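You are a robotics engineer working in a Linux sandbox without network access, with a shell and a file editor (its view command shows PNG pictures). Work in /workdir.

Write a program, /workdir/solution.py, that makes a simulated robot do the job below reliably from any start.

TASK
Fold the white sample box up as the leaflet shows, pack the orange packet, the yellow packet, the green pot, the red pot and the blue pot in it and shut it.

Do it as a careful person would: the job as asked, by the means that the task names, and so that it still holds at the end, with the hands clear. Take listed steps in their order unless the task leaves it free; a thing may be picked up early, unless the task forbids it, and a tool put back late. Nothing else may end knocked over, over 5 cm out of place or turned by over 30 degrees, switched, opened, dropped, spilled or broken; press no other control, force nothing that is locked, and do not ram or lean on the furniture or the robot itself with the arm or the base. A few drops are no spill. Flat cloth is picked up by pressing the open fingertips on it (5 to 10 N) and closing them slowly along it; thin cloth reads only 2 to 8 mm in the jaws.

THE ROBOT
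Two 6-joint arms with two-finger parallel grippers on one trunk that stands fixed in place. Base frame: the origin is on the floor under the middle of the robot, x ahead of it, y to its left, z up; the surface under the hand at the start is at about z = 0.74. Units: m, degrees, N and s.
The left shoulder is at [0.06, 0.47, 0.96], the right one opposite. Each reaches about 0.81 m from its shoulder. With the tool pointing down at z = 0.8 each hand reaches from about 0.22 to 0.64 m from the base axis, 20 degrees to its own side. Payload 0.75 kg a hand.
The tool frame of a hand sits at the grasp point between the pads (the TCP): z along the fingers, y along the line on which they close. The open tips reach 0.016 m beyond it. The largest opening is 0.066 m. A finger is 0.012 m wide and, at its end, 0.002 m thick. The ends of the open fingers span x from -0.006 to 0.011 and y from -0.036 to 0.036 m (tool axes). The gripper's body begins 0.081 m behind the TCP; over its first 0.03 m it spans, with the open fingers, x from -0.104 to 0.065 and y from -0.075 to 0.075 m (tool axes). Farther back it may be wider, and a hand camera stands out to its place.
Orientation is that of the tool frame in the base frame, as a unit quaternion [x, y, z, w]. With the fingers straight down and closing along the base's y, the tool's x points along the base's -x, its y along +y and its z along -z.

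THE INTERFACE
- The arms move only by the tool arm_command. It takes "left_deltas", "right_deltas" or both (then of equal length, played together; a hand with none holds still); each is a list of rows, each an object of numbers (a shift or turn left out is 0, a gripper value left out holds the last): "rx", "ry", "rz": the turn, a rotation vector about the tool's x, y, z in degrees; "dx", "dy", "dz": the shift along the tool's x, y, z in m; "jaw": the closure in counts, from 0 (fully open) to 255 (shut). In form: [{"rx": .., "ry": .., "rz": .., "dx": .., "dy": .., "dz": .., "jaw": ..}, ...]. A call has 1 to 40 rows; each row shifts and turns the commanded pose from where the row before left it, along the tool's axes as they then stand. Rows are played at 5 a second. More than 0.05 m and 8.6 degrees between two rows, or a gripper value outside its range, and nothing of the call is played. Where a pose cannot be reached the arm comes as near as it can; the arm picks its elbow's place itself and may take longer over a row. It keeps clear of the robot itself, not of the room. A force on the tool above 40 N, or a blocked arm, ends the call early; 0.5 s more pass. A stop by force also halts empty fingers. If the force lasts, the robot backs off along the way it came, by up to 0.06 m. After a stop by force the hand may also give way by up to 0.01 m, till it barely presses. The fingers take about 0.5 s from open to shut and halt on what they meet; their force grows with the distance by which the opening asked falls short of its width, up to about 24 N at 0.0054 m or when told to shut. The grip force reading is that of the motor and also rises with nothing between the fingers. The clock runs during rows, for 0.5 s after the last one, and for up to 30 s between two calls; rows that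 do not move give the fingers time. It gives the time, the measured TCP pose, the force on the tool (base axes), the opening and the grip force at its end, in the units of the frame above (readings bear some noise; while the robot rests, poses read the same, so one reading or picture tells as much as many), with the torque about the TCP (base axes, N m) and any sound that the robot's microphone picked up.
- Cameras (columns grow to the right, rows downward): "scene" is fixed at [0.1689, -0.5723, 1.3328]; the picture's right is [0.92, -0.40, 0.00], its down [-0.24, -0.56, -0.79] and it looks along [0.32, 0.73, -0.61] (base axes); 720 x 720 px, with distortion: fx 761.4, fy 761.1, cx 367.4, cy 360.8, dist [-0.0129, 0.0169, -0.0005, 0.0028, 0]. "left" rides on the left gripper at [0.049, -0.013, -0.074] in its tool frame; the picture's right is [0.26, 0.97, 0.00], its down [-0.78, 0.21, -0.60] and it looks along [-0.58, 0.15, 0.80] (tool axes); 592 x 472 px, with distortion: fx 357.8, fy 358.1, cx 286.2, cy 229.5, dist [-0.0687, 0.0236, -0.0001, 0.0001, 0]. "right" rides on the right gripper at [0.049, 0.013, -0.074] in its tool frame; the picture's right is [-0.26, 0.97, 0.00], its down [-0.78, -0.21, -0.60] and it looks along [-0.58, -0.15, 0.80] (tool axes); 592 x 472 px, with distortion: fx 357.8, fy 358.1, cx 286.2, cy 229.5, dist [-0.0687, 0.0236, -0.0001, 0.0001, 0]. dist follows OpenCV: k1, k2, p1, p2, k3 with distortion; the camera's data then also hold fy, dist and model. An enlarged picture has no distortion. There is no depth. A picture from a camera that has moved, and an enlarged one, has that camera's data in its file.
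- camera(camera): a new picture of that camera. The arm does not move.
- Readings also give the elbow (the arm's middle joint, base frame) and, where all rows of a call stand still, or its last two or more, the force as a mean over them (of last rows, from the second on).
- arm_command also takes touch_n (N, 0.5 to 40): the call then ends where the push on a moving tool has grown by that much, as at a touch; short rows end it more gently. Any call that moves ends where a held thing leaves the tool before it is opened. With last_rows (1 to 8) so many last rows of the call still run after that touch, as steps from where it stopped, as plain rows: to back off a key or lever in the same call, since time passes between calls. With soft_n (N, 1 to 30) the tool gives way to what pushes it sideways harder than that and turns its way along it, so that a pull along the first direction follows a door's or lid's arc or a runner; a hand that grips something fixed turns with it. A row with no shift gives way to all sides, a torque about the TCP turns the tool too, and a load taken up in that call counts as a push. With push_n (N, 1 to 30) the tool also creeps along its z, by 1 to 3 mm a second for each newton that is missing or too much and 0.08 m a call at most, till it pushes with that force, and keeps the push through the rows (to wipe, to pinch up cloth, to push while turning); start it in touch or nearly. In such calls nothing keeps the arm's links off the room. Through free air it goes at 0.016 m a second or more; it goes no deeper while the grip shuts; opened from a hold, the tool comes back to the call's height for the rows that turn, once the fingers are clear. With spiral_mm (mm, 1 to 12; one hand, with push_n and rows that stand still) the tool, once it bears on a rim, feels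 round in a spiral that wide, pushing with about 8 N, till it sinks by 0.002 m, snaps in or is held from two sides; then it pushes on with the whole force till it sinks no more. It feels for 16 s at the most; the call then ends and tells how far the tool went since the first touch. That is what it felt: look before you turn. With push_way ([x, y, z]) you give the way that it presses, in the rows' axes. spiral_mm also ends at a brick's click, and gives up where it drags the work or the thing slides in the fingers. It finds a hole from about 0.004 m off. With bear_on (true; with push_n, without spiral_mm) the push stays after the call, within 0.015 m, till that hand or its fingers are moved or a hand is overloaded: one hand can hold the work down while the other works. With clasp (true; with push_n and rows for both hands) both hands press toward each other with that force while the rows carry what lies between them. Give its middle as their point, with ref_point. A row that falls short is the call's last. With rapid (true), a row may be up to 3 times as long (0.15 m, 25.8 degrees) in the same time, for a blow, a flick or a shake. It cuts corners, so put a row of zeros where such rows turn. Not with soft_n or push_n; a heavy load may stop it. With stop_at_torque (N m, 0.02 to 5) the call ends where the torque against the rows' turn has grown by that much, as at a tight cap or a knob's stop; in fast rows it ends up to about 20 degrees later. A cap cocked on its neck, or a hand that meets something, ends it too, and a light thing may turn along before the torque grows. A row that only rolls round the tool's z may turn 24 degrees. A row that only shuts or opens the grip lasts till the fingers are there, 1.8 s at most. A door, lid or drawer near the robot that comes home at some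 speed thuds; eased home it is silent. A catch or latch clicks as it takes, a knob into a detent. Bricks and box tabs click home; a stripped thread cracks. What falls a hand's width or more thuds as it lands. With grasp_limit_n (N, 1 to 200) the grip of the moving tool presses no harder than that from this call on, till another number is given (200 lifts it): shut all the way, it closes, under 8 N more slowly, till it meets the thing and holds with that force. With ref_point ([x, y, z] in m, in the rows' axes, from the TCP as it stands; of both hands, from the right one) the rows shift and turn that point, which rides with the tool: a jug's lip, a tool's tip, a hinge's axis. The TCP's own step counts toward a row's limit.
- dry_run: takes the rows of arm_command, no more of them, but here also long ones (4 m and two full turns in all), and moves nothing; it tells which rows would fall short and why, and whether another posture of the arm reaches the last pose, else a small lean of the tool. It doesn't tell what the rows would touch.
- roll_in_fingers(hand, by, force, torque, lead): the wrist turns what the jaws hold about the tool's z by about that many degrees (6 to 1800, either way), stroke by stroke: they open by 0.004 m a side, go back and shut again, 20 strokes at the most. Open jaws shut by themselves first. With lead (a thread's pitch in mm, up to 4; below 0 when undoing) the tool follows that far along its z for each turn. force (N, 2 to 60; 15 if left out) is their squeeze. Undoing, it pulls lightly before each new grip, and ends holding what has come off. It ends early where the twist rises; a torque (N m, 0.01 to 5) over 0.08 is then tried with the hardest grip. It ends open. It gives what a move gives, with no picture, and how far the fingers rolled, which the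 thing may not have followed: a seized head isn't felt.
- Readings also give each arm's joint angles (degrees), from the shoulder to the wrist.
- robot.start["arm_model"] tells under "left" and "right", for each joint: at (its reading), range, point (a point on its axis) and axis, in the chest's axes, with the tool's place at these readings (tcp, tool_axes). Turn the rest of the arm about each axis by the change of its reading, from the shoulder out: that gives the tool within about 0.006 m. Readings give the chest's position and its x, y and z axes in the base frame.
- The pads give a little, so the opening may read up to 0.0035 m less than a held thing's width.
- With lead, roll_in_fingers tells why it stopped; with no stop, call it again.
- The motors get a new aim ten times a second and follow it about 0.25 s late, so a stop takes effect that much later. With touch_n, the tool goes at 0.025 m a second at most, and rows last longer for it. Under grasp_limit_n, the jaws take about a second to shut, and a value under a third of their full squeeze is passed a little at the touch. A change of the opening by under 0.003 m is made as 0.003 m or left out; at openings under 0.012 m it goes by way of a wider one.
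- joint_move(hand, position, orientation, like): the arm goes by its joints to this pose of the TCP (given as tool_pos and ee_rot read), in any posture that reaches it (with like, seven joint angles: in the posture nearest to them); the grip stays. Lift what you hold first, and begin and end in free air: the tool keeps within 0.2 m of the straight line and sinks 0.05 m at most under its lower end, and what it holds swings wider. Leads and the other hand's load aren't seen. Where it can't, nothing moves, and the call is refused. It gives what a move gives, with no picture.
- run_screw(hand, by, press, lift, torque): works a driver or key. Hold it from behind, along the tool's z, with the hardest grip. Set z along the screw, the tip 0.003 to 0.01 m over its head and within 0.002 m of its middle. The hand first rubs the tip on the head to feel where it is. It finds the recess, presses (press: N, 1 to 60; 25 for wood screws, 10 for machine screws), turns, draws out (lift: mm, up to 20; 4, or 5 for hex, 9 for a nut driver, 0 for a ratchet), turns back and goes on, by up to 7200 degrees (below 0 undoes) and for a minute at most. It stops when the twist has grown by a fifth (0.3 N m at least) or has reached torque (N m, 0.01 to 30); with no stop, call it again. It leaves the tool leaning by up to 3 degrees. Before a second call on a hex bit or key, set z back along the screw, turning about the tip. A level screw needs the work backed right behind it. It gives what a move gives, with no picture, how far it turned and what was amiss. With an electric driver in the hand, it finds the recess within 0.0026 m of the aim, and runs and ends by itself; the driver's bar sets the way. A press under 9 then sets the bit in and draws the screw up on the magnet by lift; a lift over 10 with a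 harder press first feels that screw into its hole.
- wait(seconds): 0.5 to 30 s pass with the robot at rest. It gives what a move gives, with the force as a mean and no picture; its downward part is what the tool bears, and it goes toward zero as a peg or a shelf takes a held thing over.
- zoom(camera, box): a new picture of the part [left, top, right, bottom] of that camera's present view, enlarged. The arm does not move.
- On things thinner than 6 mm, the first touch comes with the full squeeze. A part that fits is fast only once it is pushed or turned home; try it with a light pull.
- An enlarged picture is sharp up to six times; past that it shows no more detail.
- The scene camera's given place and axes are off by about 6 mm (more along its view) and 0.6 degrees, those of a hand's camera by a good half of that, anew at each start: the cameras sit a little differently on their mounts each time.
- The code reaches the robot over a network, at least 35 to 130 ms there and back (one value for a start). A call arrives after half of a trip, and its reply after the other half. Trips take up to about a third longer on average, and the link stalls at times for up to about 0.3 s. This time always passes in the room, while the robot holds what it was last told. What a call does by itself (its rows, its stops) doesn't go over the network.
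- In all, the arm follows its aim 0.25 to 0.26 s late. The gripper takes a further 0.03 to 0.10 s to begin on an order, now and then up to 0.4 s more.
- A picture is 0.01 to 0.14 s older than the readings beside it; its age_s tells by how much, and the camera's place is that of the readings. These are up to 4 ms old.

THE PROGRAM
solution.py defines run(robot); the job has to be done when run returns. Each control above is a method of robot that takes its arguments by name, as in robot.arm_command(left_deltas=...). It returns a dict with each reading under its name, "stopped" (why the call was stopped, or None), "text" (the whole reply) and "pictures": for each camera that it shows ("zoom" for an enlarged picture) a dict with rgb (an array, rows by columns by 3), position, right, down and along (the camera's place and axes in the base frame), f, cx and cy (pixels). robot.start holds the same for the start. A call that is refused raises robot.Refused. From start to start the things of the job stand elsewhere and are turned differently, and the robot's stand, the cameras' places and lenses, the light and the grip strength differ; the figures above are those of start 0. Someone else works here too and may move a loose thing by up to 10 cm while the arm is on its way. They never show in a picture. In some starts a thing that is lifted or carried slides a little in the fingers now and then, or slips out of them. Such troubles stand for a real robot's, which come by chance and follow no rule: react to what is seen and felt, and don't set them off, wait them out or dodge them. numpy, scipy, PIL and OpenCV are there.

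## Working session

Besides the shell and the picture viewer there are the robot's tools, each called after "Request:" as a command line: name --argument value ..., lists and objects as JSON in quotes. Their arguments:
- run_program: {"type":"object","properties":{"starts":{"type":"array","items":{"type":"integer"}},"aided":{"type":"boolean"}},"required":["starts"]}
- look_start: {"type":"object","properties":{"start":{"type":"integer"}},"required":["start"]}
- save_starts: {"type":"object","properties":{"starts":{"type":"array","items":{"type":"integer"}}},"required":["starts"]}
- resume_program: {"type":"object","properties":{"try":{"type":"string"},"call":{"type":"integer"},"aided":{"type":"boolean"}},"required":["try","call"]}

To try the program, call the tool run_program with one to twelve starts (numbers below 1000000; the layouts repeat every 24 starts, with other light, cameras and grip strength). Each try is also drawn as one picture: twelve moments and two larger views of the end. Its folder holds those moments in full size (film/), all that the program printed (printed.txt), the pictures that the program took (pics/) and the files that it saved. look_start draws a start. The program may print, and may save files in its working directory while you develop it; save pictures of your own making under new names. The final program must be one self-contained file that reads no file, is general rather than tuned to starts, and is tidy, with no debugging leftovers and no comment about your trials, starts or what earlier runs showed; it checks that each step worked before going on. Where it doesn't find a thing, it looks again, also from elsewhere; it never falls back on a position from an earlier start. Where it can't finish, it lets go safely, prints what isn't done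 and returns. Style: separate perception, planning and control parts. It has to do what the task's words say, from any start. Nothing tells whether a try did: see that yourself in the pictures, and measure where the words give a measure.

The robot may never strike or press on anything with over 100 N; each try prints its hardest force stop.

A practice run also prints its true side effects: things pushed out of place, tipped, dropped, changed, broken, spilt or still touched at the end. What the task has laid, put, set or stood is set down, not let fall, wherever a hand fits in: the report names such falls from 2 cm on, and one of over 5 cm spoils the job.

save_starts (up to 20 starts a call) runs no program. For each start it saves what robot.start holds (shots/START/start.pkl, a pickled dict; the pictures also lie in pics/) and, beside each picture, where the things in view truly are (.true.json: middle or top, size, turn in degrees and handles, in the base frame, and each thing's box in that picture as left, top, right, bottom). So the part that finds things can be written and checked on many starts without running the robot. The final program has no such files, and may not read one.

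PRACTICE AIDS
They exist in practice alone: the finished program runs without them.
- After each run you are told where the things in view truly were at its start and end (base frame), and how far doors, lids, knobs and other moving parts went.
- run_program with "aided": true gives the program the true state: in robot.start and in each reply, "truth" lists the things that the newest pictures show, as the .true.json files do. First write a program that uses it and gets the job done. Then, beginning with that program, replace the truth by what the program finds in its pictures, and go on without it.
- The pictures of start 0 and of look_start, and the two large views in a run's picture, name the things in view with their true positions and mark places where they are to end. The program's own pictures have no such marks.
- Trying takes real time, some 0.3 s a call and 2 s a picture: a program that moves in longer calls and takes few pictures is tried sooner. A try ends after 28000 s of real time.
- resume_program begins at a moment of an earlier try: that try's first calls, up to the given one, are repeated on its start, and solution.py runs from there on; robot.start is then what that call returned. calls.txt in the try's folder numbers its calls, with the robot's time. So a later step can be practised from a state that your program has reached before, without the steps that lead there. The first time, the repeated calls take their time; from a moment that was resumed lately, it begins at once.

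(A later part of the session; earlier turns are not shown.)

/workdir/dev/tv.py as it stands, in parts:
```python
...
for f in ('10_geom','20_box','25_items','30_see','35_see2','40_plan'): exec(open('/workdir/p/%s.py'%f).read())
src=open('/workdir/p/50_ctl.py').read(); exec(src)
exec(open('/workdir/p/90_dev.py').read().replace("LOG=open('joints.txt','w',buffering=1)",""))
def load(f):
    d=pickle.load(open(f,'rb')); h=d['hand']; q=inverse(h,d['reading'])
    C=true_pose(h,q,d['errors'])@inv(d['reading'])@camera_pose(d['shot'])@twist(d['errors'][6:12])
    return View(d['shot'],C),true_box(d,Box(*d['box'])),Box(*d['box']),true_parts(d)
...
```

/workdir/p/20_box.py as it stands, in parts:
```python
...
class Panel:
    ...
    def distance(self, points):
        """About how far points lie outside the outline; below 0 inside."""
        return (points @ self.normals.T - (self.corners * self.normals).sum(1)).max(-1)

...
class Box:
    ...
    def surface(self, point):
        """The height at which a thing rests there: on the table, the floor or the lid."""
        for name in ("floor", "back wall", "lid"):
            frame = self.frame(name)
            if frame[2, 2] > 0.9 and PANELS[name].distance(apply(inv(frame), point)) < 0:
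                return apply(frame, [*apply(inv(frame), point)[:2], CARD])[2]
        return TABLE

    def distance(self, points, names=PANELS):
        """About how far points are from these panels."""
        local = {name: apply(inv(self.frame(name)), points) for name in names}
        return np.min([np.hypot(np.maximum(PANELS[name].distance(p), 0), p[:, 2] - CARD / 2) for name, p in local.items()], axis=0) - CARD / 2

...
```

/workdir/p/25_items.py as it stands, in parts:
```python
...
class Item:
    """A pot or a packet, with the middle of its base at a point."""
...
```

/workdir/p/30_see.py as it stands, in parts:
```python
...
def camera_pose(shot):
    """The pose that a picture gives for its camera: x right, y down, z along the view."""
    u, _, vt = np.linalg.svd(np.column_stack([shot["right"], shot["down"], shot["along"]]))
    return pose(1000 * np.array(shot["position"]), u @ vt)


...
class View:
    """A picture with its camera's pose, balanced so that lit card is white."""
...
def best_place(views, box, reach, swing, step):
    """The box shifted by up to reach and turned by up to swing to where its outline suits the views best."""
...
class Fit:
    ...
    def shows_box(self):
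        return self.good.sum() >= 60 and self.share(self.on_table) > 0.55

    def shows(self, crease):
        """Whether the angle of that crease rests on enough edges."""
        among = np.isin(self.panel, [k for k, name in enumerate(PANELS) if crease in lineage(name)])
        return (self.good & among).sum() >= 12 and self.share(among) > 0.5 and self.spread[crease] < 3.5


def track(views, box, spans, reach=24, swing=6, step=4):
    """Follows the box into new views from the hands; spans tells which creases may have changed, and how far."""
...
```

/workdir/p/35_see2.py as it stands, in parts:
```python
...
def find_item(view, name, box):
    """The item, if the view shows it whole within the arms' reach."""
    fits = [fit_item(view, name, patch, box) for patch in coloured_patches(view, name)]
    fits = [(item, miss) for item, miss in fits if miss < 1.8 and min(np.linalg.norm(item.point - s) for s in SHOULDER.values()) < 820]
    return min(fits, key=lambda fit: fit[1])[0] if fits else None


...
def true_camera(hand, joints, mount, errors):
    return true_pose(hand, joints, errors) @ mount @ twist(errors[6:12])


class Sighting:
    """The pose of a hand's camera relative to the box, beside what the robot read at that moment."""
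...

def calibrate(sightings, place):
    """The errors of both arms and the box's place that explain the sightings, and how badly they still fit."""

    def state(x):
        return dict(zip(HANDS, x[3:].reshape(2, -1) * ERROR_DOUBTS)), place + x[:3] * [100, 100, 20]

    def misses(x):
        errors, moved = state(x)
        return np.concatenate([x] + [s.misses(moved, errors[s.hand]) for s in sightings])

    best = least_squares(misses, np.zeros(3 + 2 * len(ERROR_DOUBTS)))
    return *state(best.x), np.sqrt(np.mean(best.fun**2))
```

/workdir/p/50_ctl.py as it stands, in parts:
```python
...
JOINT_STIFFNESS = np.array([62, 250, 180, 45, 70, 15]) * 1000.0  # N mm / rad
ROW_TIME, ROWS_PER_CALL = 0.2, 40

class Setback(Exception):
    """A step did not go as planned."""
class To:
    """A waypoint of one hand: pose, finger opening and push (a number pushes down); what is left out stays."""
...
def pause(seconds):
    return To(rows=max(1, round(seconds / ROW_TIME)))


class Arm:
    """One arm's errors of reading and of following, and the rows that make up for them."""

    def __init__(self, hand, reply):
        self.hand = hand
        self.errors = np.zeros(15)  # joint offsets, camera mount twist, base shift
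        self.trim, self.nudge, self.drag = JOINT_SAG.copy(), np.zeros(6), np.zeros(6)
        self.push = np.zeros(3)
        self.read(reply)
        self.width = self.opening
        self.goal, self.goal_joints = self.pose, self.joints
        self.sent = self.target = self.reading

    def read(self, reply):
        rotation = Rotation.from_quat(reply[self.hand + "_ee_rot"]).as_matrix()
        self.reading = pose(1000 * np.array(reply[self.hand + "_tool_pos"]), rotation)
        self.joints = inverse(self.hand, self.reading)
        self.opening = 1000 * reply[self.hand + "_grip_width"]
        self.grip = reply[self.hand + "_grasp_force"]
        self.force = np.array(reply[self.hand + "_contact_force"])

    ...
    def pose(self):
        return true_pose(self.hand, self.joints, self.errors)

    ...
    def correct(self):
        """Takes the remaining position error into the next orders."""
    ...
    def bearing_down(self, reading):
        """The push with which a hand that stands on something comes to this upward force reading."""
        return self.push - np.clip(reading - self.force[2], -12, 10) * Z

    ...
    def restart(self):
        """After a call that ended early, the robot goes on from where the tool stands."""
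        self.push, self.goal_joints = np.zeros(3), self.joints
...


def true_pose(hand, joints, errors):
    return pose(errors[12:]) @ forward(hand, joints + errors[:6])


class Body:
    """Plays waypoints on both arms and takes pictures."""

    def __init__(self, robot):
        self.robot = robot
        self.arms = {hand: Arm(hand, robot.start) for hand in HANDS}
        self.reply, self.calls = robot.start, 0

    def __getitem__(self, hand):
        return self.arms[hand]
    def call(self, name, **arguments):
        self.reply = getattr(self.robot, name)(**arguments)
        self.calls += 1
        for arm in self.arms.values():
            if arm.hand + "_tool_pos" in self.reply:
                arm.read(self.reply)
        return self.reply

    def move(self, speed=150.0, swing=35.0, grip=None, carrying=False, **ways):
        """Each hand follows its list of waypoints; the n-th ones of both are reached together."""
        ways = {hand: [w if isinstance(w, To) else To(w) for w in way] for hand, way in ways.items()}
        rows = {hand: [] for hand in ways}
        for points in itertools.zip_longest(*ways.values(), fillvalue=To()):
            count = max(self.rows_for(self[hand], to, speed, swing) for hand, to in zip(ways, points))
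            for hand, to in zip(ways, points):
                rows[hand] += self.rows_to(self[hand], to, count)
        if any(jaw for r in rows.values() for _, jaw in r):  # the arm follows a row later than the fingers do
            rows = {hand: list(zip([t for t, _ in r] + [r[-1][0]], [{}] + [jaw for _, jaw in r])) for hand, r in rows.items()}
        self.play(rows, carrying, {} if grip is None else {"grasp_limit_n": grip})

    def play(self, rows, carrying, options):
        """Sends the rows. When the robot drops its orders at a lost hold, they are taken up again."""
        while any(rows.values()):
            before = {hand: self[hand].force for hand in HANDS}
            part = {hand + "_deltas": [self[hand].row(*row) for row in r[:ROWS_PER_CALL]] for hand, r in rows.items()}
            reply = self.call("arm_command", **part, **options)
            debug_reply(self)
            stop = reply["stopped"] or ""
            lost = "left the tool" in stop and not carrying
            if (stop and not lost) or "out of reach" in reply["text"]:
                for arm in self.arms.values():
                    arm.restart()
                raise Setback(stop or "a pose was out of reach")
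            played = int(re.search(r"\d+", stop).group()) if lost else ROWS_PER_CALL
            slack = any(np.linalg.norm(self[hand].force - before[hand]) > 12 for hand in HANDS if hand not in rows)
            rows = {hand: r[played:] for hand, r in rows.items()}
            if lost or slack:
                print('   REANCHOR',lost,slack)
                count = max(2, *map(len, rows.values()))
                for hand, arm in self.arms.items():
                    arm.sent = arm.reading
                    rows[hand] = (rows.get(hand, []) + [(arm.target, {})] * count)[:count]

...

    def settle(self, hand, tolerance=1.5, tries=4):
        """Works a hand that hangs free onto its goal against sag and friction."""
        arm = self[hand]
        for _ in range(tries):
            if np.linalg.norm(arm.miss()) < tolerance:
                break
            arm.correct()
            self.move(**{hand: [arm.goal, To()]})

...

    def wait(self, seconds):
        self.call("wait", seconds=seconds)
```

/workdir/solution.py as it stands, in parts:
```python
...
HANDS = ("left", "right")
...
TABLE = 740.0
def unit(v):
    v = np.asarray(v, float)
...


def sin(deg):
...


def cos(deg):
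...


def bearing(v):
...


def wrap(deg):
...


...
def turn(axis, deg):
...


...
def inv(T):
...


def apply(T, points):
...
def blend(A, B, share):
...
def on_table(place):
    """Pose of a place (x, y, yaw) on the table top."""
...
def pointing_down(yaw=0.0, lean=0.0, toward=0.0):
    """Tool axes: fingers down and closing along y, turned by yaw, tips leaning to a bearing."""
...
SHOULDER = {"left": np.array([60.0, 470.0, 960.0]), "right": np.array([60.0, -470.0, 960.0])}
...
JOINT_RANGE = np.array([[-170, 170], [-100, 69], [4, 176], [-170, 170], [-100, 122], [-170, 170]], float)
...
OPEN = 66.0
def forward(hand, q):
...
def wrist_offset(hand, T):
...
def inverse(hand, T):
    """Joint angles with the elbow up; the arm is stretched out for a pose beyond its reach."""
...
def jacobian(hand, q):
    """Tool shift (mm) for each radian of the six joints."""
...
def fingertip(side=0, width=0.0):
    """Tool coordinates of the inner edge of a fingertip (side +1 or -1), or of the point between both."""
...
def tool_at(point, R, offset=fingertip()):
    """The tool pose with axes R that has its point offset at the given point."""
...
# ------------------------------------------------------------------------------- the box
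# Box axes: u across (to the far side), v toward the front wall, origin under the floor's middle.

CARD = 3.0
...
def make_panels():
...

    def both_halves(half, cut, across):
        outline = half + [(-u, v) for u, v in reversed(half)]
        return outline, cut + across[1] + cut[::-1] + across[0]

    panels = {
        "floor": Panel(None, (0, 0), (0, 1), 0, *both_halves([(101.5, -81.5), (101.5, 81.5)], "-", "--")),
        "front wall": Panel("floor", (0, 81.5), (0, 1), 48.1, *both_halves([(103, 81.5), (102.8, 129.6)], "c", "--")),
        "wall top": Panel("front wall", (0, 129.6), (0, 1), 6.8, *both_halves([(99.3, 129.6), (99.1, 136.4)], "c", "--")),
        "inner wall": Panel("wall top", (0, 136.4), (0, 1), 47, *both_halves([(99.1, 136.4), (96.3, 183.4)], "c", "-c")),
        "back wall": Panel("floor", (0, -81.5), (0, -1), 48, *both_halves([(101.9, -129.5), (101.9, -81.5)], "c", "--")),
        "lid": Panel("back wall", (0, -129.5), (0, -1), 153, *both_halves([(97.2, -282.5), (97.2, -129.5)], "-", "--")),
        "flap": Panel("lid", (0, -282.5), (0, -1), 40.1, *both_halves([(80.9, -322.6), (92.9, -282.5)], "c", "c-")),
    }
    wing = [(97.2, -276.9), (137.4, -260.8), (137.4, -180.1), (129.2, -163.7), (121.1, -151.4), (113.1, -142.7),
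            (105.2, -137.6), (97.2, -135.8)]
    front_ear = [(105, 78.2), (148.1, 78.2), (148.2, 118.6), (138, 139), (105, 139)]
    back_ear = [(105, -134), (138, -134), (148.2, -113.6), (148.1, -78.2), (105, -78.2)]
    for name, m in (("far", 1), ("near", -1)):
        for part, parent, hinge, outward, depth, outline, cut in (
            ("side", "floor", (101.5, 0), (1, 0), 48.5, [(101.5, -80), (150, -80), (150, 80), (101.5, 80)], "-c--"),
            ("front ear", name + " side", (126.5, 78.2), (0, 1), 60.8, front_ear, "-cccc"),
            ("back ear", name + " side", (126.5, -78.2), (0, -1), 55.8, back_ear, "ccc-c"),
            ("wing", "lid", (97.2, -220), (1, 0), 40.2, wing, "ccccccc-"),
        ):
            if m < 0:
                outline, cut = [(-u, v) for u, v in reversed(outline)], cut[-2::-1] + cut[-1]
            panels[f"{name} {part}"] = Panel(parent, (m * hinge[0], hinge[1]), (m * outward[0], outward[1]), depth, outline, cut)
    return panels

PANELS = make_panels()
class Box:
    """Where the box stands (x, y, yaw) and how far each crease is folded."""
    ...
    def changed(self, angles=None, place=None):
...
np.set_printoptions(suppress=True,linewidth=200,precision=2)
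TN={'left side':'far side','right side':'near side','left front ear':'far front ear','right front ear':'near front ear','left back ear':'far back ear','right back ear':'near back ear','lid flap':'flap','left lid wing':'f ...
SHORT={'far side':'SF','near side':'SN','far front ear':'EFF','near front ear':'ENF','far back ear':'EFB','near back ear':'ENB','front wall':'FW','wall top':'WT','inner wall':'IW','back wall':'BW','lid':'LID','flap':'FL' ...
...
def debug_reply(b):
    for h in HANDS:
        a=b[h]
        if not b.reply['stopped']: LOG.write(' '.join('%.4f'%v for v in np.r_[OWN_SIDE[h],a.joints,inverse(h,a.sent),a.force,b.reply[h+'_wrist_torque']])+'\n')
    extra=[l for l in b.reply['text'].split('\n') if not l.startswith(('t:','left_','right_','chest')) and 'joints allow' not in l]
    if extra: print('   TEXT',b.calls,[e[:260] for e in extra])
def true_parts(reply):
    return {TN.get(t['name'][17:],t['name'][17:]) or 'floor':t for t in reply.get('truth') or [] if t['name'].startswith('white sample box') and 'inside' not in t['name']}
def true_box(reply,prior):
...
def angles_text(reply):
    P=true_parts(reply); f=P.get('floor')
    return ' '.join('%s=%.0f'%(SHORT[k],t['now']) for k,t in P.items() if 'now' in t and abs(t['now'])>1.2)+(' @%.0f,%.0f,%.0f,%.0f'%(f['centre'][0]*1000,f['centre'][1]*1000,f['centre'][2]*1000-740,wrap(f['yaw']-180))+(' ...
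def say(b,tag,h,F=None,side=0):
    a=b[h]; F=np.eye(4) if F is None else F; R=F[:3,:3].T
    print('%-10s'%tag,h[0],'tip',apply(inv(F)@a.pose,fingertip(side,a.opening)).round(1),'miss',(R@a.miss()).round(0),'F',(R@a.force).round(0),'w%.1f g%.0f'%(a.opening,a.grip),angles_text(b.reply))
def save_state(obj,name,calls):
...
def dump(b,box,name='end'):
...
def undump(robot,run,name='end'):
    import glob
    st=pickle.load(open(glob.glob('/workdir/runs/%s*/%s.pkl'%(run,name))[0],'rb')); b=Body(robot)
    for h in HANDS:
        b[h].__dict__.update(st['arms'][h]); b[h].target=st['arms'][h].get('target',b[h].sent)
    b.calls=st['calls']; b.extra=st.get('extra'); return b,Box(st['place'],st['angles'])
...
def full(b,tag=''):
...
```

```bash
cd /workdir; mkdir -p old; cp -r p old/p1; cat > p/40_plan.py <<'E'
# =====================================================================================
# Planning
# =====================================================================================

PARK = {"left": pose([330, 400, 1030], pointing_down(-10)), "right": pose([330, -380, 1030], pointing_down(10))}
OWN_SIDE = {"left": 1, "right": -1}
OTHER = {"left": "right", "right": "left"}
WORK_X = 378.0  # here both arms reach every crease, clear of the robot's deck


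def strain(hand, T):
    """How far a pose lies beyond what the arm takes with ease; 0 or less is good."""
    q = inverse(hand, T)
    return max(np.linalg.norm(wrist_offset(hand, T)) - 580, 3 * np.max(JOINT_RANGE[:, 0] + 4 - q), 3 * np.max(q - JOINT_RANGE[:, 1] + 4))


def within_reach(hand, T):
    """The pose, drawn toward the shoulder as far as need be."""
    wrist = wrist_offset(hand, T)
    level = np.linalg.norm(wrist[:2])
    return pose(-max(0, level - np.sqrt(585**2 - wrist[2]**2)) * unit(wrist * [1, 1, 0])) @ T


def raised(T, height):
    return pose(height * Z) @ T


def hand_balls(width):
    """Balls (x, y, z, radius) that fill the fingers and the gripper's body."""
    balls = [(x, y, -93, 13) for x in (-14, 14) for y in range(-62, 63, 31)] + [(52, 0, -82, 18), (-80, 0, -105, 28)]
    for back in np.arange(0, 90, 6.0):
        radius, half = min(1 + 0.21 * back, 10), min(6 + 0.42 * back, 25)
        balls += [(2 + k * (half - radius), side * (width / 2 + radius), 16 - back, radius) for k in (-1, 0, 1) for side in (-1, 1)]
    return np.array(balls)


def clearance(T, width, items, box=None, shifts=np.zeros((1, 3))):
    """The room between the hand and the items and box walls, for each shift of the pose."""
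    balls = hand_balls(width)
    points = (apply(T, balls[:, :3]) + shifts[:, None]).reshape(-1, 3)
    distances = [item.distance(points) for item in items] + [np.full(len(points), 50.0)]
    if box is not None:
        distances.append(box.distance(points, [name for name in CREASES if box.angles[name] > 10]))
    return (np.min(distances, axis=0).reshape(len(shifts), -1) - balls[:, 3]).min(1)


# -------------------------------------------------------------------------------- looking

def viewpoint(hand, eye, target):
    """The tool pose that puts the hand's camera at the eye, with the target in plain sight before the fingers."""
    way = np.subtract(target, eye)
    lean = np.clip(np.degrees(np.arccos(-unit(way)[2])) - 20, -10, 40)
    R = pointing_down(bearing(way) - 14 * OWN_SIDE[hand], lean, bearing(way))
    return within_reach(hand, tool_at(eye, R, np.array([49, -13 * OWN_SIDE[hand], -74])))


def survey_poses(hand, box):
    """Poses of many wrist postures from which a hand sees its half of the flat blank."""
    side, target = OWN_SIDE[hand], apply(box.frame(), [0, -70 + 100 * OWN_SIDE[hand], 0])
    ahead = bearing(target - SHOULDER[hand])
    for yaw, lean, toward, height in ((0, 0, 0, 210), (-70, 10, 0, 160), (-30, 30, 70, 120), (40, 30, -70, 140),
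                                      (80, 10, 0, 120), (0, 35, 0, 180), (10, -15, 0, 100)):
        R = pointing_down(ahead + side * yaw, lean, ahead + side * toward)
        sight = R @ [-0.58, 0, 0.8]
        point = target - sight * height / max(-sight[2], 0.6)
        yield within_reach(hand, pose([np.clip(point[0], 280, 450), point[1], TABLE + height], R))


def crease_watch(hand, name):
    """Where the camera should be, and what it should aim at, to see a crease's panel from inside (box axes)."""
    panel = PANELS[name]
    middle = panel.hinge + 20 * Z
    if panel.outward[0]:
        return middle - 105 * panel.outward + 90 * OWN_SIDE[hand] * Y, middle - 105 * panel.outward
    return middle - 90 * panel.outward - 90 * X, middle - 50 * panel.outward


# -------------------------------------------------------------------------------- folding

class Straddle:
    """Tool poses with the fingers on both sides of a crease, in that crease's axes."""

    def __init__(self, hand, crease, along=0.0, lean=0.0):
        self.hand, self.crease, self.along, self.lean = hand, crease, along, lean
        self.outer = 1 if crease[0, 0] * OWN_SIDE[hand] + 0.5 * crease[1, 0] > 0 else -1

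    def at(self, finger, out, up, roll, width):
        """finger: +1 places the outer fingertip, -1 the inner one, 0 the point between them."""
        axes = turn(Y, -roll) @ turn(X, self.lean) @ pointing_down(-90 * self.outer)
        corner = 5 * abs(sin(self.lean)) * np.array([-sin(roll), 0, cos(roll)])
        return self.crease @ tool_at(np.array([out, self.along, up]) + corner, axes, fingertip(finger * self.outer, width))

    def holding(self, radius, angle):
        """With the panel between the fingers, folded to that angle."""
        return self.at(0, radius * cos(angle), CARD / 2 + radius * sin(angle), angle - 90, 0)

    def spanning(self, inner, outer):
        """The pose and the opening that put both fingertips at these points (out, up)."""
        span = np.subtract(outer, inner)
        return self.at(-1, *inner, bearing(span), np.hypot(*span)), np.hypot(*span)


def straddles(hands, box, name, reach):
    crease = box.crease(name)
    return [Straddle(hand, crease, along, lean) for hand in hands for along in np.linspace(-reach, reach, 9) for lean in range(-24, 25, 4)]


def plan_fold(box, name, hands, items):
    """The easiest way to stand over a crease, with room for the outer finger beside the items."""

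    def cost(straddle):
        start, end = (straddle.at(-1, PANELS[name].depth - 58, 3, roll, OPEN) for roll in (-6, 46))
        return (max(0, 15 + strain(straddle.hand, start), 15 + strain(straddle.hand, end)) + 0.2 * abs(straddle.lean)
                + 0.1 * abs(straddle.along) + 3 * max(0, 4 - clearance(start, OPEN, items)[0]))

    return min(straddles(hands, box, name, 24 if name.endswith("wing") else 56), key=cost)


def plan_haul(box, place):
    """The easiest hold on the raised far side by which to slide the box to a place: at its start and its end."""

    def ends(straddle):
        return straddle, Straddle(straddle.hand, box.changed(place=place).crease("far side"), straddle.along, straddle.lean)

    def cost(straddle):
        worst = max(strain(s.hand, s.holding(22, box.angles["far side"])) for s in ends(straddle))
        return max(0, 15 + worst) + 0.2 * abs(straddle.lean) + 0.1 * abs(straddle.along)

    return ends(min(straddles(HANDS, box, "far side", 50), key=cost))


def work_place(box):
    """A place square before the robot, with the lid no farther to the right than it lies now."""
    return np.array([WORK_X, np.clip(apply(box.frame(), RIM_POINTS)[:, 1].min() - RIM_POINTS[:, 1].min(), 0, 90), 0])


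def ear_pose(hand, box, name, angle, follow, lean, height, width, behind):
    """The pose with one fingertip behind an ear that stands at an angle, and the jaws turned to follow it."""
    hinge, F = PANELS[name].hinge, box.frame()
    radial, inward = (lambda a: np.sign(hinge) * [-sin(a), cos(a), 0]), (lambda a: np.sign(hinge) * [-cos(a), -sin(a), 0])
    R = pointing_down(bearing(-radial(follow)), lean, -90 * OWN_SIDE[hand])
    point = [np.sign(hinge[0]) * 103, hinge[1], height + 2.4 * sin(angle)] + (PANELS[name].depth - 9.5) * radial(angle)
    return F @ tool_at(point - behind * inward(angle), R, fingertip(-np.sign(R[:, 1] @ inward(follow)), width))


def on_inner_wall(angles, distance, outside=0.0):
    """A point (out, up from the front crease) on the inner wall, for these angles of the front's three creases."""
    ways = [np.array([cos(a), sin(a)]) for a in [*np.cumsum(angles), sum(angles) - 90]]
    return np.array([0, CARD / 2]) + np.array([48.1, 6.8, distance, outside]) @ ways


def from_front(box, v, z, lean, edge):
    """The left hand leaning in over the front wall, with an edge of its fingertips at (v, z)."""
    return box.frame() @ tool_at([0, v, z], pointing_down(-90, lean, -90), np.array([edge, 0, 16]))


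def from_behind(box, point, lean):
    """The right hand leaning in from behind the lid, with the upper edge of its fingertips at a point."""
    return tool_at(point, box.frame()[:3, :3] @ pointing_down(90, lean, 90), np.array([-1, 0, 16]))


def on_lid(box, back, lid, distance, lean=55, outside=0.0):
    """The right hand's fingertips on the lid's outer face, at that distance from its hinge."""
    frame = box.changed({"back wall": back, "lid": lid}).frame("lid")
    return from_behind(box, apply(frame, [0, PANELS["lid"].hinge[1] - distance, -outside]), lean)


# -------------------------------------------------------------------------------- packing

PACKED_AREA = np.array([[-88.0, -63.0], [88.0, 60.0]])  # clear of the wings and the flap that come down beside it
SLOTS = [(56, 33), (-56, 33), (56, -36), (-56, -36), (0, -2)]
STAGING = {"left": (20, 145), "right": (10, -195)}
NUDGES = np.array([(u, v, 0.0) for u in range(-8, 9, 4) for v in range(-8, 9, 4)])


def packed(box, item, margin=0.0):
    outline = apply(inv(box.frame()), item.outline())[:, :2]
    return np.all((outline >= PACKED_AREA[0] + margin) & (outline <= PACKED_AREA[1] - margin))


def hold_pose(point, heading, lean):
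    return tool_at(point + 16 * Z, pointing_down(heading, lean, heading), np.array([2.5, 0, 7]))


class Carry:
    """How one hand takes an item and where it sets it down. The offset is its heading less the item's yaw."""

    def __init__(self, hand, item, offset, lean):
        self.hand, self.item, self.offset, self.lean = hand, item, offset, lean
        self.skew = 0 if item.round else abs((offset + 45) % 90 - 45)
        self.width = POT_WIDTH if item.round else PACKET[1 - round(offset / 90) % 2]
        self.goal, self.cost = None, np.inf

    def pose_at(self, item):
        return hold_pose(item.point, item.yaw + self.offset, self.lean)

    def trouble(self, item, width, box, others, shifts=np.zeros((1, 3))):
        """The cost of standing over the item: strain, and lack of room, also toward whatever stands behind it."""
        T = self.pose_at(item)
        stretch = 3 * max(0, strain(self.hand, T)) + 0.02 * abs(inverse(self.hand, T)[5])
        if stretch > 40:
            return np.full(len(shifts), np.inf)
        balls = hand_balls(width)
        ahead = (apply(T, balls[:, :3]) - item.point) @ [0.86, 0, -0.52] + balls[:, 3]
        behind = 36 - ahead.max() if item.point[0] > WORK_X + 140 else np.inf
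        return stretch + 4 * np.maximum(0, 4 - np.minimum(clearance(T, width, others, box, shifts), behind))


def grasps(item, box, others, leans, skews):
    """For each hand, lean and width of grip, the best way to take the item, with its cost."""
    offsets = range(0, 360, 15) if item.round else [k + skew for k in range(0, 360, 90) for skew in skews]
    best = {}
    for hand, lean, offset in itertools.product(HANDS, leans, offsets):
        carry = Carry(hand, item, offset, lean)
        cost = carry.trouble(item, OPEN, box, others)[0] + 0.2 * lean + 0.8 * carry.skew + 5 * (carry.width > 50)
        if cost < best.get((hand, lean, carry.width), (60, None))[0]:
            best[hand, lean, carry.width] = cost, carry
    return best.values()


def plan_packing(item, box, others):
    """The best way to carry the item straight into a free slot; None if there is no good one."""
    carries, shifts = [], NUDGES @ box.frame()[:3, :3].T
    for cost, carry in grasps(item, box, others, range(0, 25, 6), [0]):
        for slot, yaw in itertools.product(SLOTS, range(0, 360, 30 if item.round else 90)):
            goal = Item(item.name, apply(box.frame(), [*slot, CARD]), box.place[2] + yaw - carry.offset)
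            if any(np.linalg.norm(other.point - goal.point) < 35 for other in others):
                continue
            costs = carry.trouble(goal, carry.width + 6, box, others, shifts) + 0.1 * np.linalg.norm(NUDGES, axis=1)
            costs += cost - 0.15 * slot[1] * OWN_SIDE[carry.hand] - 0.03 * slot[0]
            for k in np.argsort(costs):
                moved = Item(item.name, goal.point + shifts[k], goal.yaw)
                if costs[k] >= min(carry.cost, 35):
                    break
                if packed(box, moved, 2) and all(other.distance(moved.outline()).min() > 4 for other in others):
                    carry.goal, carry.cost = moved, costs[k]
        carries += [carry] * (carry.goal is not None)
    return min(carries, key=lambda carry: carry.cost, default=None)


def plan_shifting(item, box, others, point_for):
    """The best way to set the item down, turned anyhow, at the point given for the hand that takes it."""
    carries = []
    for cost, carry in grasps(item, box, others, range(0, 49, 6), range(-24, 25, 12)):
        for turned in range(-90, 91, 15):
            goal = Item(item.name, point_for(carry.hand), item.yaw + turned)
            total = cost + carry.trouble(goal, carry.width + 10, box, others)[0] + 0.03 * abs(turned)
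            if total < carry.cost:
                carry.goal, carry.cost = goal, total
        carries += [carry] * (carry.goal is not None)
    return min(carries, key=lambda carry: carry.cost, default=None)


def staging_point(box, hand):
    point = apply(box.frame(), [*STAGING[hand], 0])
    return np.array([*point[:2], box.surface(point)])


def overlap(item, place):
    """How far the item stands within the room that folding the box at this place takes."""
    outline = apply(inv(on_table(place)), item.outline())
    margins = {"far side": -12, "far front ear": -12, "far back ear": -12, "far wing": 14}
    return max(margins.get(name, 5) - panel.distance(outline).min() for name, panel in PANELS.items())


def spot_aside(item, place, others):
    """The nearest point, away from the robot, where the item is out of the way and apart from the others."""
    spots = [Item(item.name, item.point + [x, y, 0], item.yaw) for x in range(0, 160, 4) for y in range(-60, 61, 15)]
    spots = [spot for spot in spots if overlap(spot, place) < -4]
    crowding = [max([0] + [72 - np.linalg.norm(spot.point - other.point) for other in others]) for spot in spots]
    return spots[np.argmin([np.abs(spot.point - item.point) @ [1, 1.5, 0] + 5 * crowd for spot, crowd in zip(spots, crowding)])].point


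E
python3 - <<'E'
s=open('/workdir/p/50_ctl.py').read()
s=s.replace('''class Arm:
    """One arm's errors of reading and of following, and the rows that make up for them."""
''','''class Servo:
    """One arm's errors of reading and of following, and the rows that make up for them."""
''')
a=s.index('def true_pose'); b=s.index('class Body:')
s=s[:a]+'''class Arm(Servo):
    """The moves of one arm, while the other holds still."""

    def __init__(self, hand, body):
        super().__init__(hand, body.reply)
        self.body = body

    def move(self, *way, **options):
        self.body.move(**{self.hand: way}, **options)

    def travel(self, goal, width=OPEN):
        """Goes straight through free air, turning the wrist the way round that its joints allow."""
        start = self.goal
        q0, q1 = inverse(self.hand, start), inverse(self.hand, goal)
        count = int(np.ceil(max(np.abs(q1 - q0).max() / 45, 1)))
        way = [within_reach(self.hand, pose(blend(start, goal, share)[:3, 3], forward(self.hand, q0 + share * (q1 - q0))[:3, :3]))
               for share in np.arange(1, count) / count]
        self.move(*way, To(goal, width), speed=220, swing=42, grip=None if width is None else FULL_GRIP, carrying=width is None)

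    def come_down(self, goal, width, height=80):
        """Travels to above a pose in free air, comes down to it and settles there."""
        self.travel(within_reach(self.hand, raised(goal, height)), width)
        self.move(goal, To())
        self.settle()

    def leave(self, *way, **options):
        """Follows a way out into free air, and there gives its order anew as an absolute pose."""
        self.move(*way, **options)
        self.body.call("joint_move", hand=self.hand, position=(self.target[:3, 3] / 1000).tolist(),
                       orientation=Rotation.from_matrix(self.target[:3, :3]).as_quat().tolist())
        self.sent = self.target

    def lift_off(self, height=90):
        self.leave(To(push=0, rows=2), within_reach(self.hand, raised(self.goal, height)))

    def settle(self, tolerance=1.5, tries=4, **options):
        """Works a hand that hangs free onto its goal against sag and friction."""
        for _ in range(tries):
            if np.linalg.norm(self.miss()) < tolerance:
                break
            self.correct()
            self.move(self.goal, To(), **options)

    def insist(self, limit, directions=np.eye(3), tolerance=1.0, tries=2):
        """Pushes harder, up to a limit, till a hand that meets resistance is at its goal in these directions."""
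        for _ in range(tries):
            miss = directions @ self.miss()
            if np.linalg.norm(miss) < tolerance:
                break
            J = directions @ jacobian(self.hand, self.goal_joints)
            push = self.push + np.linalg.solve(J / JOINT_STIFFNESS @ J.T, miss) @ directions
            self.move(To(push=push * min(1.0, limit / np.linalg.norm(push)), rows=2), To())

    def bear_down(self, reading):
        """Changes the downward push of a hand that stands on something till the force reads as asked."""
        if abs(self.force[2] - reading) > 2:
            self.move(To(push=self.bearing_down(reading)), To())

    def pin(self, goal, width, force=20):
        """Holds the box down with the fingertips, till lift_off."""
        self.come_down(raised(goal, 12), width, 105)
        self.move(raised(goal, 2), To(goal, push=force, rows=3), To(), speed=30)

    def view(self):
        shot = self.body.call("camera", camera=self.hand)["pictures"][self.hand]
        self.mount = inv(self.reading) @ camera_pose(shot)
        return View(shot, true_camera(self.hand, self.joints, self.mount, self.errors))

    def view_from(self, goal):
        self.travel(goal)
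        return self.view()


'''+s[b:]
a=s.index('    def settle(self, hand'); s=s[:a]+'''    def wait(self, seconds):
        self.call("wait", seconds=seconds)


'''
s=s.replace('''    """Plays waypoints on both arms and takes pictures."""''','''    """Plays waypoints on both arms."""''')
s=s.replace('''        self.robot = robot
        self.arms = {hand: Arm(hand, robot.start) for hand in HANDS}
        self.reply, self.calls = robot.start, 0
''','''        self.robot, self.reply = robot, robot.start
        self.arms = {hand: Arm(hand, self) for hand in HANDS}
        self.clicks = 0
        self.calls = 0  #dev
''')
s=s.replace('''        self.reply = getattr(self.robot, name)(**arguments)
        self.calls += 1
''','''        self.calls += 1  #dev
        try:
            self.reply = getattr(self.robot, name)(**arguments)
        except self.robot.Refused as refusal:
            self.give_up(str(refusal))
        self.clicks += self.reply["text"].count("click")
        debug_reply(self, name)  #dev
''')
s=s.replace('''            debug_reply(self)
''','').replace('''                for arm in self.arms.values():
                    arm.restart()
                raise Setback(stop or "a pose was out of reach")
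''','''                self.give_up(stop or "a pose was out of reach")
''').replace("print('   REANCHOR',lost,slack)","print('   REANCHOR',lost,slack)  #dev")
s=s.replace('''    def move(self, speed=150.0''','''    def give_up(self, reason):
        for arm in self.arms.values():
            arm.restart()
        raise Setback(reason)

    def move(self, speed=150.0''')
s=s.replace("ROW_TIME, ROWS_PER_CALL = 0.2, 40","ROW_TIME, ROWS_PER_CALL, FULL_GRIP = 0.2, 40, 200")
s=s.replace("        self.push = np.zeros(3)\n        self.read(reply)","        self.push, self.mount = np.zeros(3), np.eye(4)\n        self.read(reply)")
open('/workdir/p/50_ctl.py','w').write(s)
E
cat > p/60_skills.py <<'E'
# ---------------------------------------------------------------------- strokes on the card

class Fold:
    """Strokes that fold a panel up: the inner fingertip stands on its parent, the outer one works its free edge."""

    def __init__(self, arm, straddle, depth, angle):
        self.arm, self.straddle, self.depth, self.angle = arm, straddle, depth, angle
        self.inner = 0.0

    def at(self, roll, width, up=3.0):
        return self.straddle.at(-1, self.inner, up, roll, width)

    def tip(self, finger):
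        return apply(inv(self.straddle.crease) @ self.arm.pose, fingertip(finger * self.straddle.outer, self.arm.opening))

    def tell(self, tag):  #dev
        say(self.arm, tag, self.straddle.crease, -self.straddle.outer)  #dev

    def stand(self, inner, roll, width, brace):
        """Sets the inner fingertip down on the parent panel, with the outer one beyond the free edge."""
        self.inner = inner
        self.arm.come_down(self.at(roll, width, 13 + self.depth * sin(self.angle)), width, 45)
        self.arm.move(self.at(roll, width, 9), To(), speed=70)
        self.arm.settle()
        self.arm.move(self.at(roll, width), To(push=self.straddle.crease[:3, :3] @ [-brace, 0, -16], rows=3), To(), speed=25)

    def let_go(self, roll):
        width = self.arm.width = self.arm.opening
        self.inner = self.tip(-1)[0]
        self.arm.leave(To(self.at(roll - 2, width + 4), width + 4, push=12), To(self.at(roll - 10, OPEN, 5), OPEN, push=0, rows=3),
                       self.at(5, OPEN, 70))

    def prise(self):
        """Lifts a panel that lies flat, by nipping its edge with the outer fingertip level on the table."""
        arm, width, gap = self.arm, min(OPEN, self.depth + 22), 6
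        self.stand(self.depth + gap - width, 1, width, 3)
        arm.bear_down(28)
        span, floor = self.tip(1) - self.tip(-1), self.tip(-1)[2]
        self.tell('B')  #dev
        arm.move(self.at(-2.6, width), To(self.straddle.at(1, self.inner + width, 0, -6, width), rows=2), To(), swing=10)
        level = bearing([width, self.tip(1)[2] - floor]) - bearing(span[::2]) + 1.1
        print('   level %.2f floor %.2f table %.2f' % (level, floor, self.tip(1)[2]))  #dev
        arm.move(To(self.at(level, width), rows=2), To(), swing=10)
        arm.move(To(self.at(level, width - gap), width - gap - 7, rows=4), pause(0.4), grip=12)
        self.tell('pinch')  #dev
        width = arm.opening
        arm.move(To(self.at(2, width), width - 8, push=arm.bearing_down(22), rows=2), *[self.at(roll, width) for roll in (6, 10, 14)], swing=20)
        self.tell('roll14')  #dev
        arm.move(*[To(self.at(roll, arm.opening), push=arm.bearing_down(24)) for roll in (19, 24)], swing=20, grip=9)
        self.tell('roll24')  #dev
        arm.body.wait(3)
        self.let_go(24)

    def roll_up(self):
        """Takes an edge that stands a little off the table, and rolls the hand over it."""
        arm, reach = self.arm, self.depth * cos(self.angle)
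        width = min(OPEN, reach + 24)
        self.stand(reach + 5 - width, -1, width, 2)
        arm.bear_down(28)
        arm.move(To(self.at(-1, width - 6), width - 14, rows=4), To(), speed=25, grip=9)
        self.tell('pinch')  #dev
        for rolls, grip in (((5, 10, 15, 20), 9), ((26, 32), 7), ((39, 46), 5)):
            arm.move(*[To(self.at(roll, arm.opening), max(arm.opening - 10, 8), push=arm.bearing_down(23)) for roll in rolls], swing=20, grip=grip)
        self.tell('roll46')  #dev
        arm.body.wait(4)
        self.let_go(46)

    def press_over(self, angle):
        """Draws a raised panel over toward the inner finger, to an angle well past upright, so that it keeps its fold."""
        arm, reach, roll = self.arm, self.depth * cos(self.angle), 42
        inner = -26 if self.depth < 45 else -23
        width = np.clip(reach - inner + 14, 40, OPEN)
        inner = max(inner, reach + 5 - width)
        self.stand(inner, 0, width, 0)
        arm.move(To(self.at(4, 8 - inner), 8 - inner, rows=int(width / 6)), To(), speed=25, grip=24)
        arm.move(*[To(self.at(r, out - inner), out - inner) for r, out in ((16, 6), (29, 5), (roll, 3))], To(), swing=20)
        normal = np.array([sin(angle), -cos(angle)])
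        width = (CARD / 2 - normal @ [inner, 2.5]) / (normal @ [cos(roll), sin(roll)])
        arm.move(To(self.at(roll, width), width, push=arm.bearing_down(24), rows=4), pause(2.6))
        self.tell('to%d w%.1f' % (angle, width))  #dev
        arm.leave(To(push=6), To(self.at(roll - 8, 34, 3.5), 34, rows=5), To(self.at(12, 46, 5), 46, push=0, rows=4), self.at(5, 46, 70))


def pinch(arm, goal, way_in, grip=20):
    """Closes the fingers on the card."""
    arm.come_down(way_in, 34, 45)
    arm.move(goal, To(width=0, rows=2), pause(0.6), speed=60, grip=grip)
    if not 1 < arm.opening < 8:
        raise Setback("the fingers missed the card")


def haul(arm, start, end, angle):
    """Slides the box over the table by its raised far side."""
    pinch(arm, start.holding(22, angle), start.holding(60, angle))
    arm.move(raised(start.holding(22, angle), 1), raised(end.holding(22, angle), 1), To(), speed=60, swing=12)
    arm.settle()
    say(arm, 'hauled', end.crease)  #dev
    arm.leave(To(width=34, rows=3), end.holding(80, angle), grip=FULL_GRIP)


def swing_ear(arm, box, name, top):
    """Swings an ear in, to an angle well past square, so that it keeps its fold."""
    lean = next((lean for lean in (8, 14) if strain(arm.hand, ear_pose(arm.hand, box, name, 90, 90, lean, 16, 20, 0)) < -10), 20)

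    def at(angle, behind=1.5, width=None, height=16):
        width = width or np.clip(9 + (130 - angle) / 4, 9, 18)
        return To(ear_pose(arm.hand, box, name, angle, min(angle, top - 12, 134), lean, height, width, behind), width)

    start, wide = max(0, box.angles[name]), 13 + 48 * cos(box.angles[PANELS[name].parent])
    arm.come_down(at(start, wide, 44, 58).pose, 44, 30)
    arm.move(at(start, wide, 44), at(start, 8), To(), speed=80)
    arm.move(*[at(angle) for angle in np.arange(start + 10, top, 14)], at(top), pause(2), speed=50)
    say(arm, 'top', box.frame())  #dev
    arm.leave(*[at(angle) for angle in np.linspace(top, 85, 4)], at(85, 14, 30), at(85, 14, 30, 85), speed=90)


def crease_front(arm, box):
    """Takes the inner wall by its raised edge, and breaks in the creases of the front wall and the wall's top."""
    straddle = Straddle(arm.hand, box.crease("front wall"))

    def under(out, up):
        return straddle.at(1, out, up, -42, 24)

    def holding(*angles, distance=25):
        return straddle.at(0, *on_inner_wall(angles, distance), sum(angles) - 90, 0)

    arm.come_down(under(111, 14), 24)
    arm.move(under(103, 7), under(83, 7), under(73, 12), under(*on_inner_wall((10, 26, 5), 23, 1.5)), To(), speed=40)
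    arm.move(To(holding(16, 27, 5), 0, rows=4), pause(0.6), grip=24)
    say(arm, 'pinch', straddle.crease)  #dev
    if arm.opening < 1:
        raise Setback("the fingers missed the inner wall")
    arm.move(*[holding(angle, 28, 6) for angle in (30, 45, 60, 75)], pause(1), swing=25, speed=80)
    arm.move(holding(62, 40, 9), holding(48, 55, 12), holding(36, 72, 15), holding(26, 90, 16), pause(2), swing=25, speed=60)
    say(arm, 'bend', straddle.crease)  #dev
    arm.leave(holding(40, 50, 3), To(width=30, rows=2), holding(40, 50, 3, distance=80), speed=70, grip=FULL_GRIP)


def roll_in(arm, box):
    """Pushes the front wall up, rolls the inner wall down over the ears and squeezes both together."""
    straddle = Straddle(arm.hand, box.crease("front wall"))
    angles = np.array([box.angles[name] for name in FRONT])

    def pushing(out, up):
        return straddle.at(-1, out, up, -45, 51)

    def tell(tag):  #dev
        say(arm, tag, straddle.crease, -straddle.outer)  #dev
    arm.travel(pushing(*on_inner_wall(angles, 75, 30)), 51)
    arm.move(pushing(*on_inner_wall(angles, 33, 18)), To())
    arm.settle()
    arm.move(pushing(*on_inner_wall(angles + [3, 2, 1], 33, 3.5)), pushing(*on_inner_wall((56, 58, 3), 28, 3.5)), pushing(-5, 72), To(), speed=60)
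    tell('push')  #dev
    for way in (((-11, 66, 2), (-14, 60, 5), (-15, 55, 7), (-15, 52, 9)), ((-15, 56, 3), (-15, 52, 9), (-15, 55, 4))):
        arm.move(*[To(pushing(out, up), push=push, rows=3) for out, up, push in way], To(), speed=30)
        tell('press')  #dev
    for inner, outer, push, firmly in (((-25, 55), (4.5, 21), 2, False), ((-32, 55), (1, 21), 2, True), ((-32, 50), (1, 21), 6, False),
                                       ((-32, 42), (1, 21), 7, True), ((-31, 32), (2, 19), 6, False), ((-31, 21), (3, 14), 5, False)):
        arm.move(To(*straddle.spanning(inner, outer), push=arm.push * [1, 1, 0] - push * Z, rows=2), To(), speed=30)
        if firmly:
            arm.insist(12, straddle.crease[:3, :2].T, 1.5)
        tell('%d,%d' % inner)  #dev
    for _ in range(3):
        arm.move(To(straddle.at(1, 3, 10, 0, 33), 33, push=0, rows=3), To(), speed=30)
        arm.insist(14, tolerance=2, tries=3)
        arm.move(*[To(straddle.at(1, 1.5, 10, 0, max(width, 9)), width, rows=3) for width in (24, 18, 12, 0)], pause(0.6), grip=FULL_GRIP)
        tell('squeeze')  #dev
        if arm.opening < 11:
            break
    arm.leave(To(width=30, push=0, rows=3), pause(0.4), straddle.at(0, -3.5, 75, 0, 0))


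def press_tabs_home(arm, box):
    straddle = Straddle(arm.hand, box.crease("front wall"))
    arm.come_down(straddle.at(0, -4, 62, 0, 0), 0, 18)
    arm.move(straddle.at(0, -4, 53, 0, 0), To(straddle.at(0, -4, 51, 0, 0), push=18, rows=6), pause(0.4), speed=30)
    say(arm, 'down', straddle.crease)  #dev
    arm.lift_off(40)


def crease_back(arm, box):
    """Lifts the lid by its flap, so that the back wall takes a fold and the lid stays a little off the table."""
    start, flap = box.angles["back wall"], box.angles["flap"]

    def holding(angle, opened=None, radius=24):
        opened = min(0.7 * (angle - start), 42) if opened is None else opened
        return Straddle(arm.hand, box.changed({"back wall": angle}).crease("flap"), -50, 24).holding(radius, flap - opened)

    top = max(angle for angle in range(50, 76, 5) if angle == 50 or strain(arm.hand, holding(angle)) < 5)
    pinch(arm, holding(start), holding(start, radius=50))
    arm.move(*[holding(angle) for angle in np.linspace(start + 10, top, 7)], pause(1), speed=80)
    say(arm, 'lift%d' % top, box.frame())  #dev
    arm.leave(holding(50, 15), holding(28, 0), To(width=30, rows=2), holding(28, 0, 80), speed=80, grip=FULL_GRIP)


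def bring_lid_over(arm, box):
    """Gets the fingers under the lid, pushes the back wall up and the lid over, till the wings are in the box."""
    back, lid = box.angles["back wall"], box.angles["lid"]
    if back < 40:
        way = [from_behind(box, apply(box.frame(), [0, v, z]), 55) for v, z in ((-317, 200), (-317, 70), (-287, 40), (-247, 28))]
    else:
        way = [on_lid(box, back, lid, 120, outside=outside) for outside in (50, 15)]
        way.insert(0, within_reach(arm.hand, raised(way[0], 50)))
    arm.travel(way[0], 50)
    arm.move(*way[1:], To())
    arm.move(*[on_lid(box, angle, max(lid, (angle - 25) / 5.5), 120) for angle in (25, 45, 60, 75, 89) if angle > back], To(), speed=80)
    say(arm, 'up', box.frame())  #dev
    arm.move(*[on_lid(box, 90, *stage) for stage in ((24, 110, 55), (39, 92, 50), (50, 76, 46)) if stage[0] > lid + back - 90], To(), speed=50)
    say(arm, 'ajar', box.frame())  #dev


def tuck_flap(body, box):
    """The left hand leaves the front wall and guides the flap in behind it, while the right one brings the lid down."""
    left, right = body["left"], body["right"]

    def guiding(v, z):
        return from_front(box, v, z, 36, -6)

    left.move(To(push=0, rows=2), from_front(box, 83, 56, 42, 8), from_front(box, 112, 66, 42, 8), To(), speed=60)
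    body.move(left=[guiding(105, 80), To()], right=[on_lid(box, 90, 58, 68, 42), on_lid(box, 90, 65, 62, 40), To()], speed=40)
    left.settle()
    right.insist(10)
    glance(left, '65', box)  #dev
    left.move(guiding(64, 80), To(), speed=30)
    left.insist(8)
    glance(left, 'push', box)  #dev
    for angle, v, z in ((73, 65, 69), (81, 66, 65)):
        body.move(left=[guiding(v, z), To()], right=[on_lid(box, 90, angle, 60, 40), To()], speed=20)
        right.insist(14)
        glance(left, str(angle), box)  #dev
    left.leave(To(guiding(100, 75), push=0), guiding(130, 130), speed=60)
    right.move(To(on_lid(box, 90, 90, 60, 40), push=14, rows=6), To(), speed=20)
    say(right, 'home', box.frame())  #dev
    right.leave(To(push=0, rows=2), on_lid(box, 90, 90, 60, 40, 70), speed=60)


# ------------------------------------------------------------------------ carrying the goods

GOODS_GRIP = 7


def take(arm, carry):
    goal = carry.pose_at(carry.item)
    arm.move(raised(goal, 24), To())
    arm.settle()
    arm.move(goal, To(), speed=50)
    arm.settle(2.5, 2)
    if arm.miss()[2] < -5:
        raise Setback("the fingers came down on something")
    arm.move(To(width=carry.width - 14, rows=4), pause(1), grip=GOODS_GRIP)
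    say(arm, 'take %d' % carry.width, carry.item.frame)  #dev
    if not carry.width - 6 < arm.opening < carry.width + 4 + carry.skew / 2:
        raise Setback(f"the fingers missed the {carry.item.name}")


def deliver(arm, carry, height):
    """Carries the item at that height above the table, sets it down and draws the fingers out."""
    goal, held = carry.pose_at(carry.goal), arm.opening

    def check():
        if arm.opening < min(held, carry.width) - 4:
            raise Setback(f"the {carry.item.name} slipped")

    arm.move(within_reach(arm.hand, raised(arm.goal, height)), speed=100, carrying=True)
    check()
    arm.travel(within_reach(arm.hand, raised(goal, height)), None)
    arm.settle(2.5, carrying=True)
    check()
    arm.move(raised(goal, 7), To(), speed=70, carrying=True)
    arm.settle(carrying=True)
    arm.move(raised(goal, -1.5), To(), speed=25, carrying=True)
    say(arm, 'set', carry.goal.frame)  #dev
    check()
    arm.leave(To(width=min(arm.opening + 8, OPEN), rows=2), pause(0.4), raised(goal, 30), within_reach(arm.hand, raised(goal, 70)), speed=80)


E
cat > p/70_job.py <<'E'
# =====================================================================================
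# The job
# =====================================================================================

class Job:
    """The steps of the leaflet. Each looks first, does what is still lacking, and looks again."""

    def __init__(self, robot):
        self.body = Body(robot)
        self.box, self.place = None, None
        self.unsure = {}  # creases that were worked on since the last look, each with the span it may lie in
        self.items = {}

    def steps(self):
        return [("find the blank", self.survey), ("fold up the far side", self.fold_far_side),
                ("make room", self.make_room), ("fold up the near side", self.fold_near_side),
                ("fold in the back ears", self.fold_back_ears), ("fold in the front ears", self.fold_front_ears),
                ("fold and lock the front wall", self.lock_front), ("fold up the wings and the flap", self.fold_lid_edges),
                ("pack the packets and the pots", self.pack), ("shut the lid", self.shut)]

    # ---------------------------------------------------------------------------- looking

    def park(self, *hands):
        for hand in hands:
            if np.linalg.norm(self.body[hand].goal - PARK[hand]) > 1:
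                self.body[hand].travel(PARK[hand])

    def survey(self):
        """Finds the flat blank, and calibrates both arms on it."""
        sightings, box = [], Box((360, 60, 0))
        self.park("right", "left")
        for hand in HANDS:
            arm, side = self.body[hand], OWN_SIDE[hand]
            for x, y, height in ((370, 250, 340), (330, 120, 340), (420, 330, 300)):
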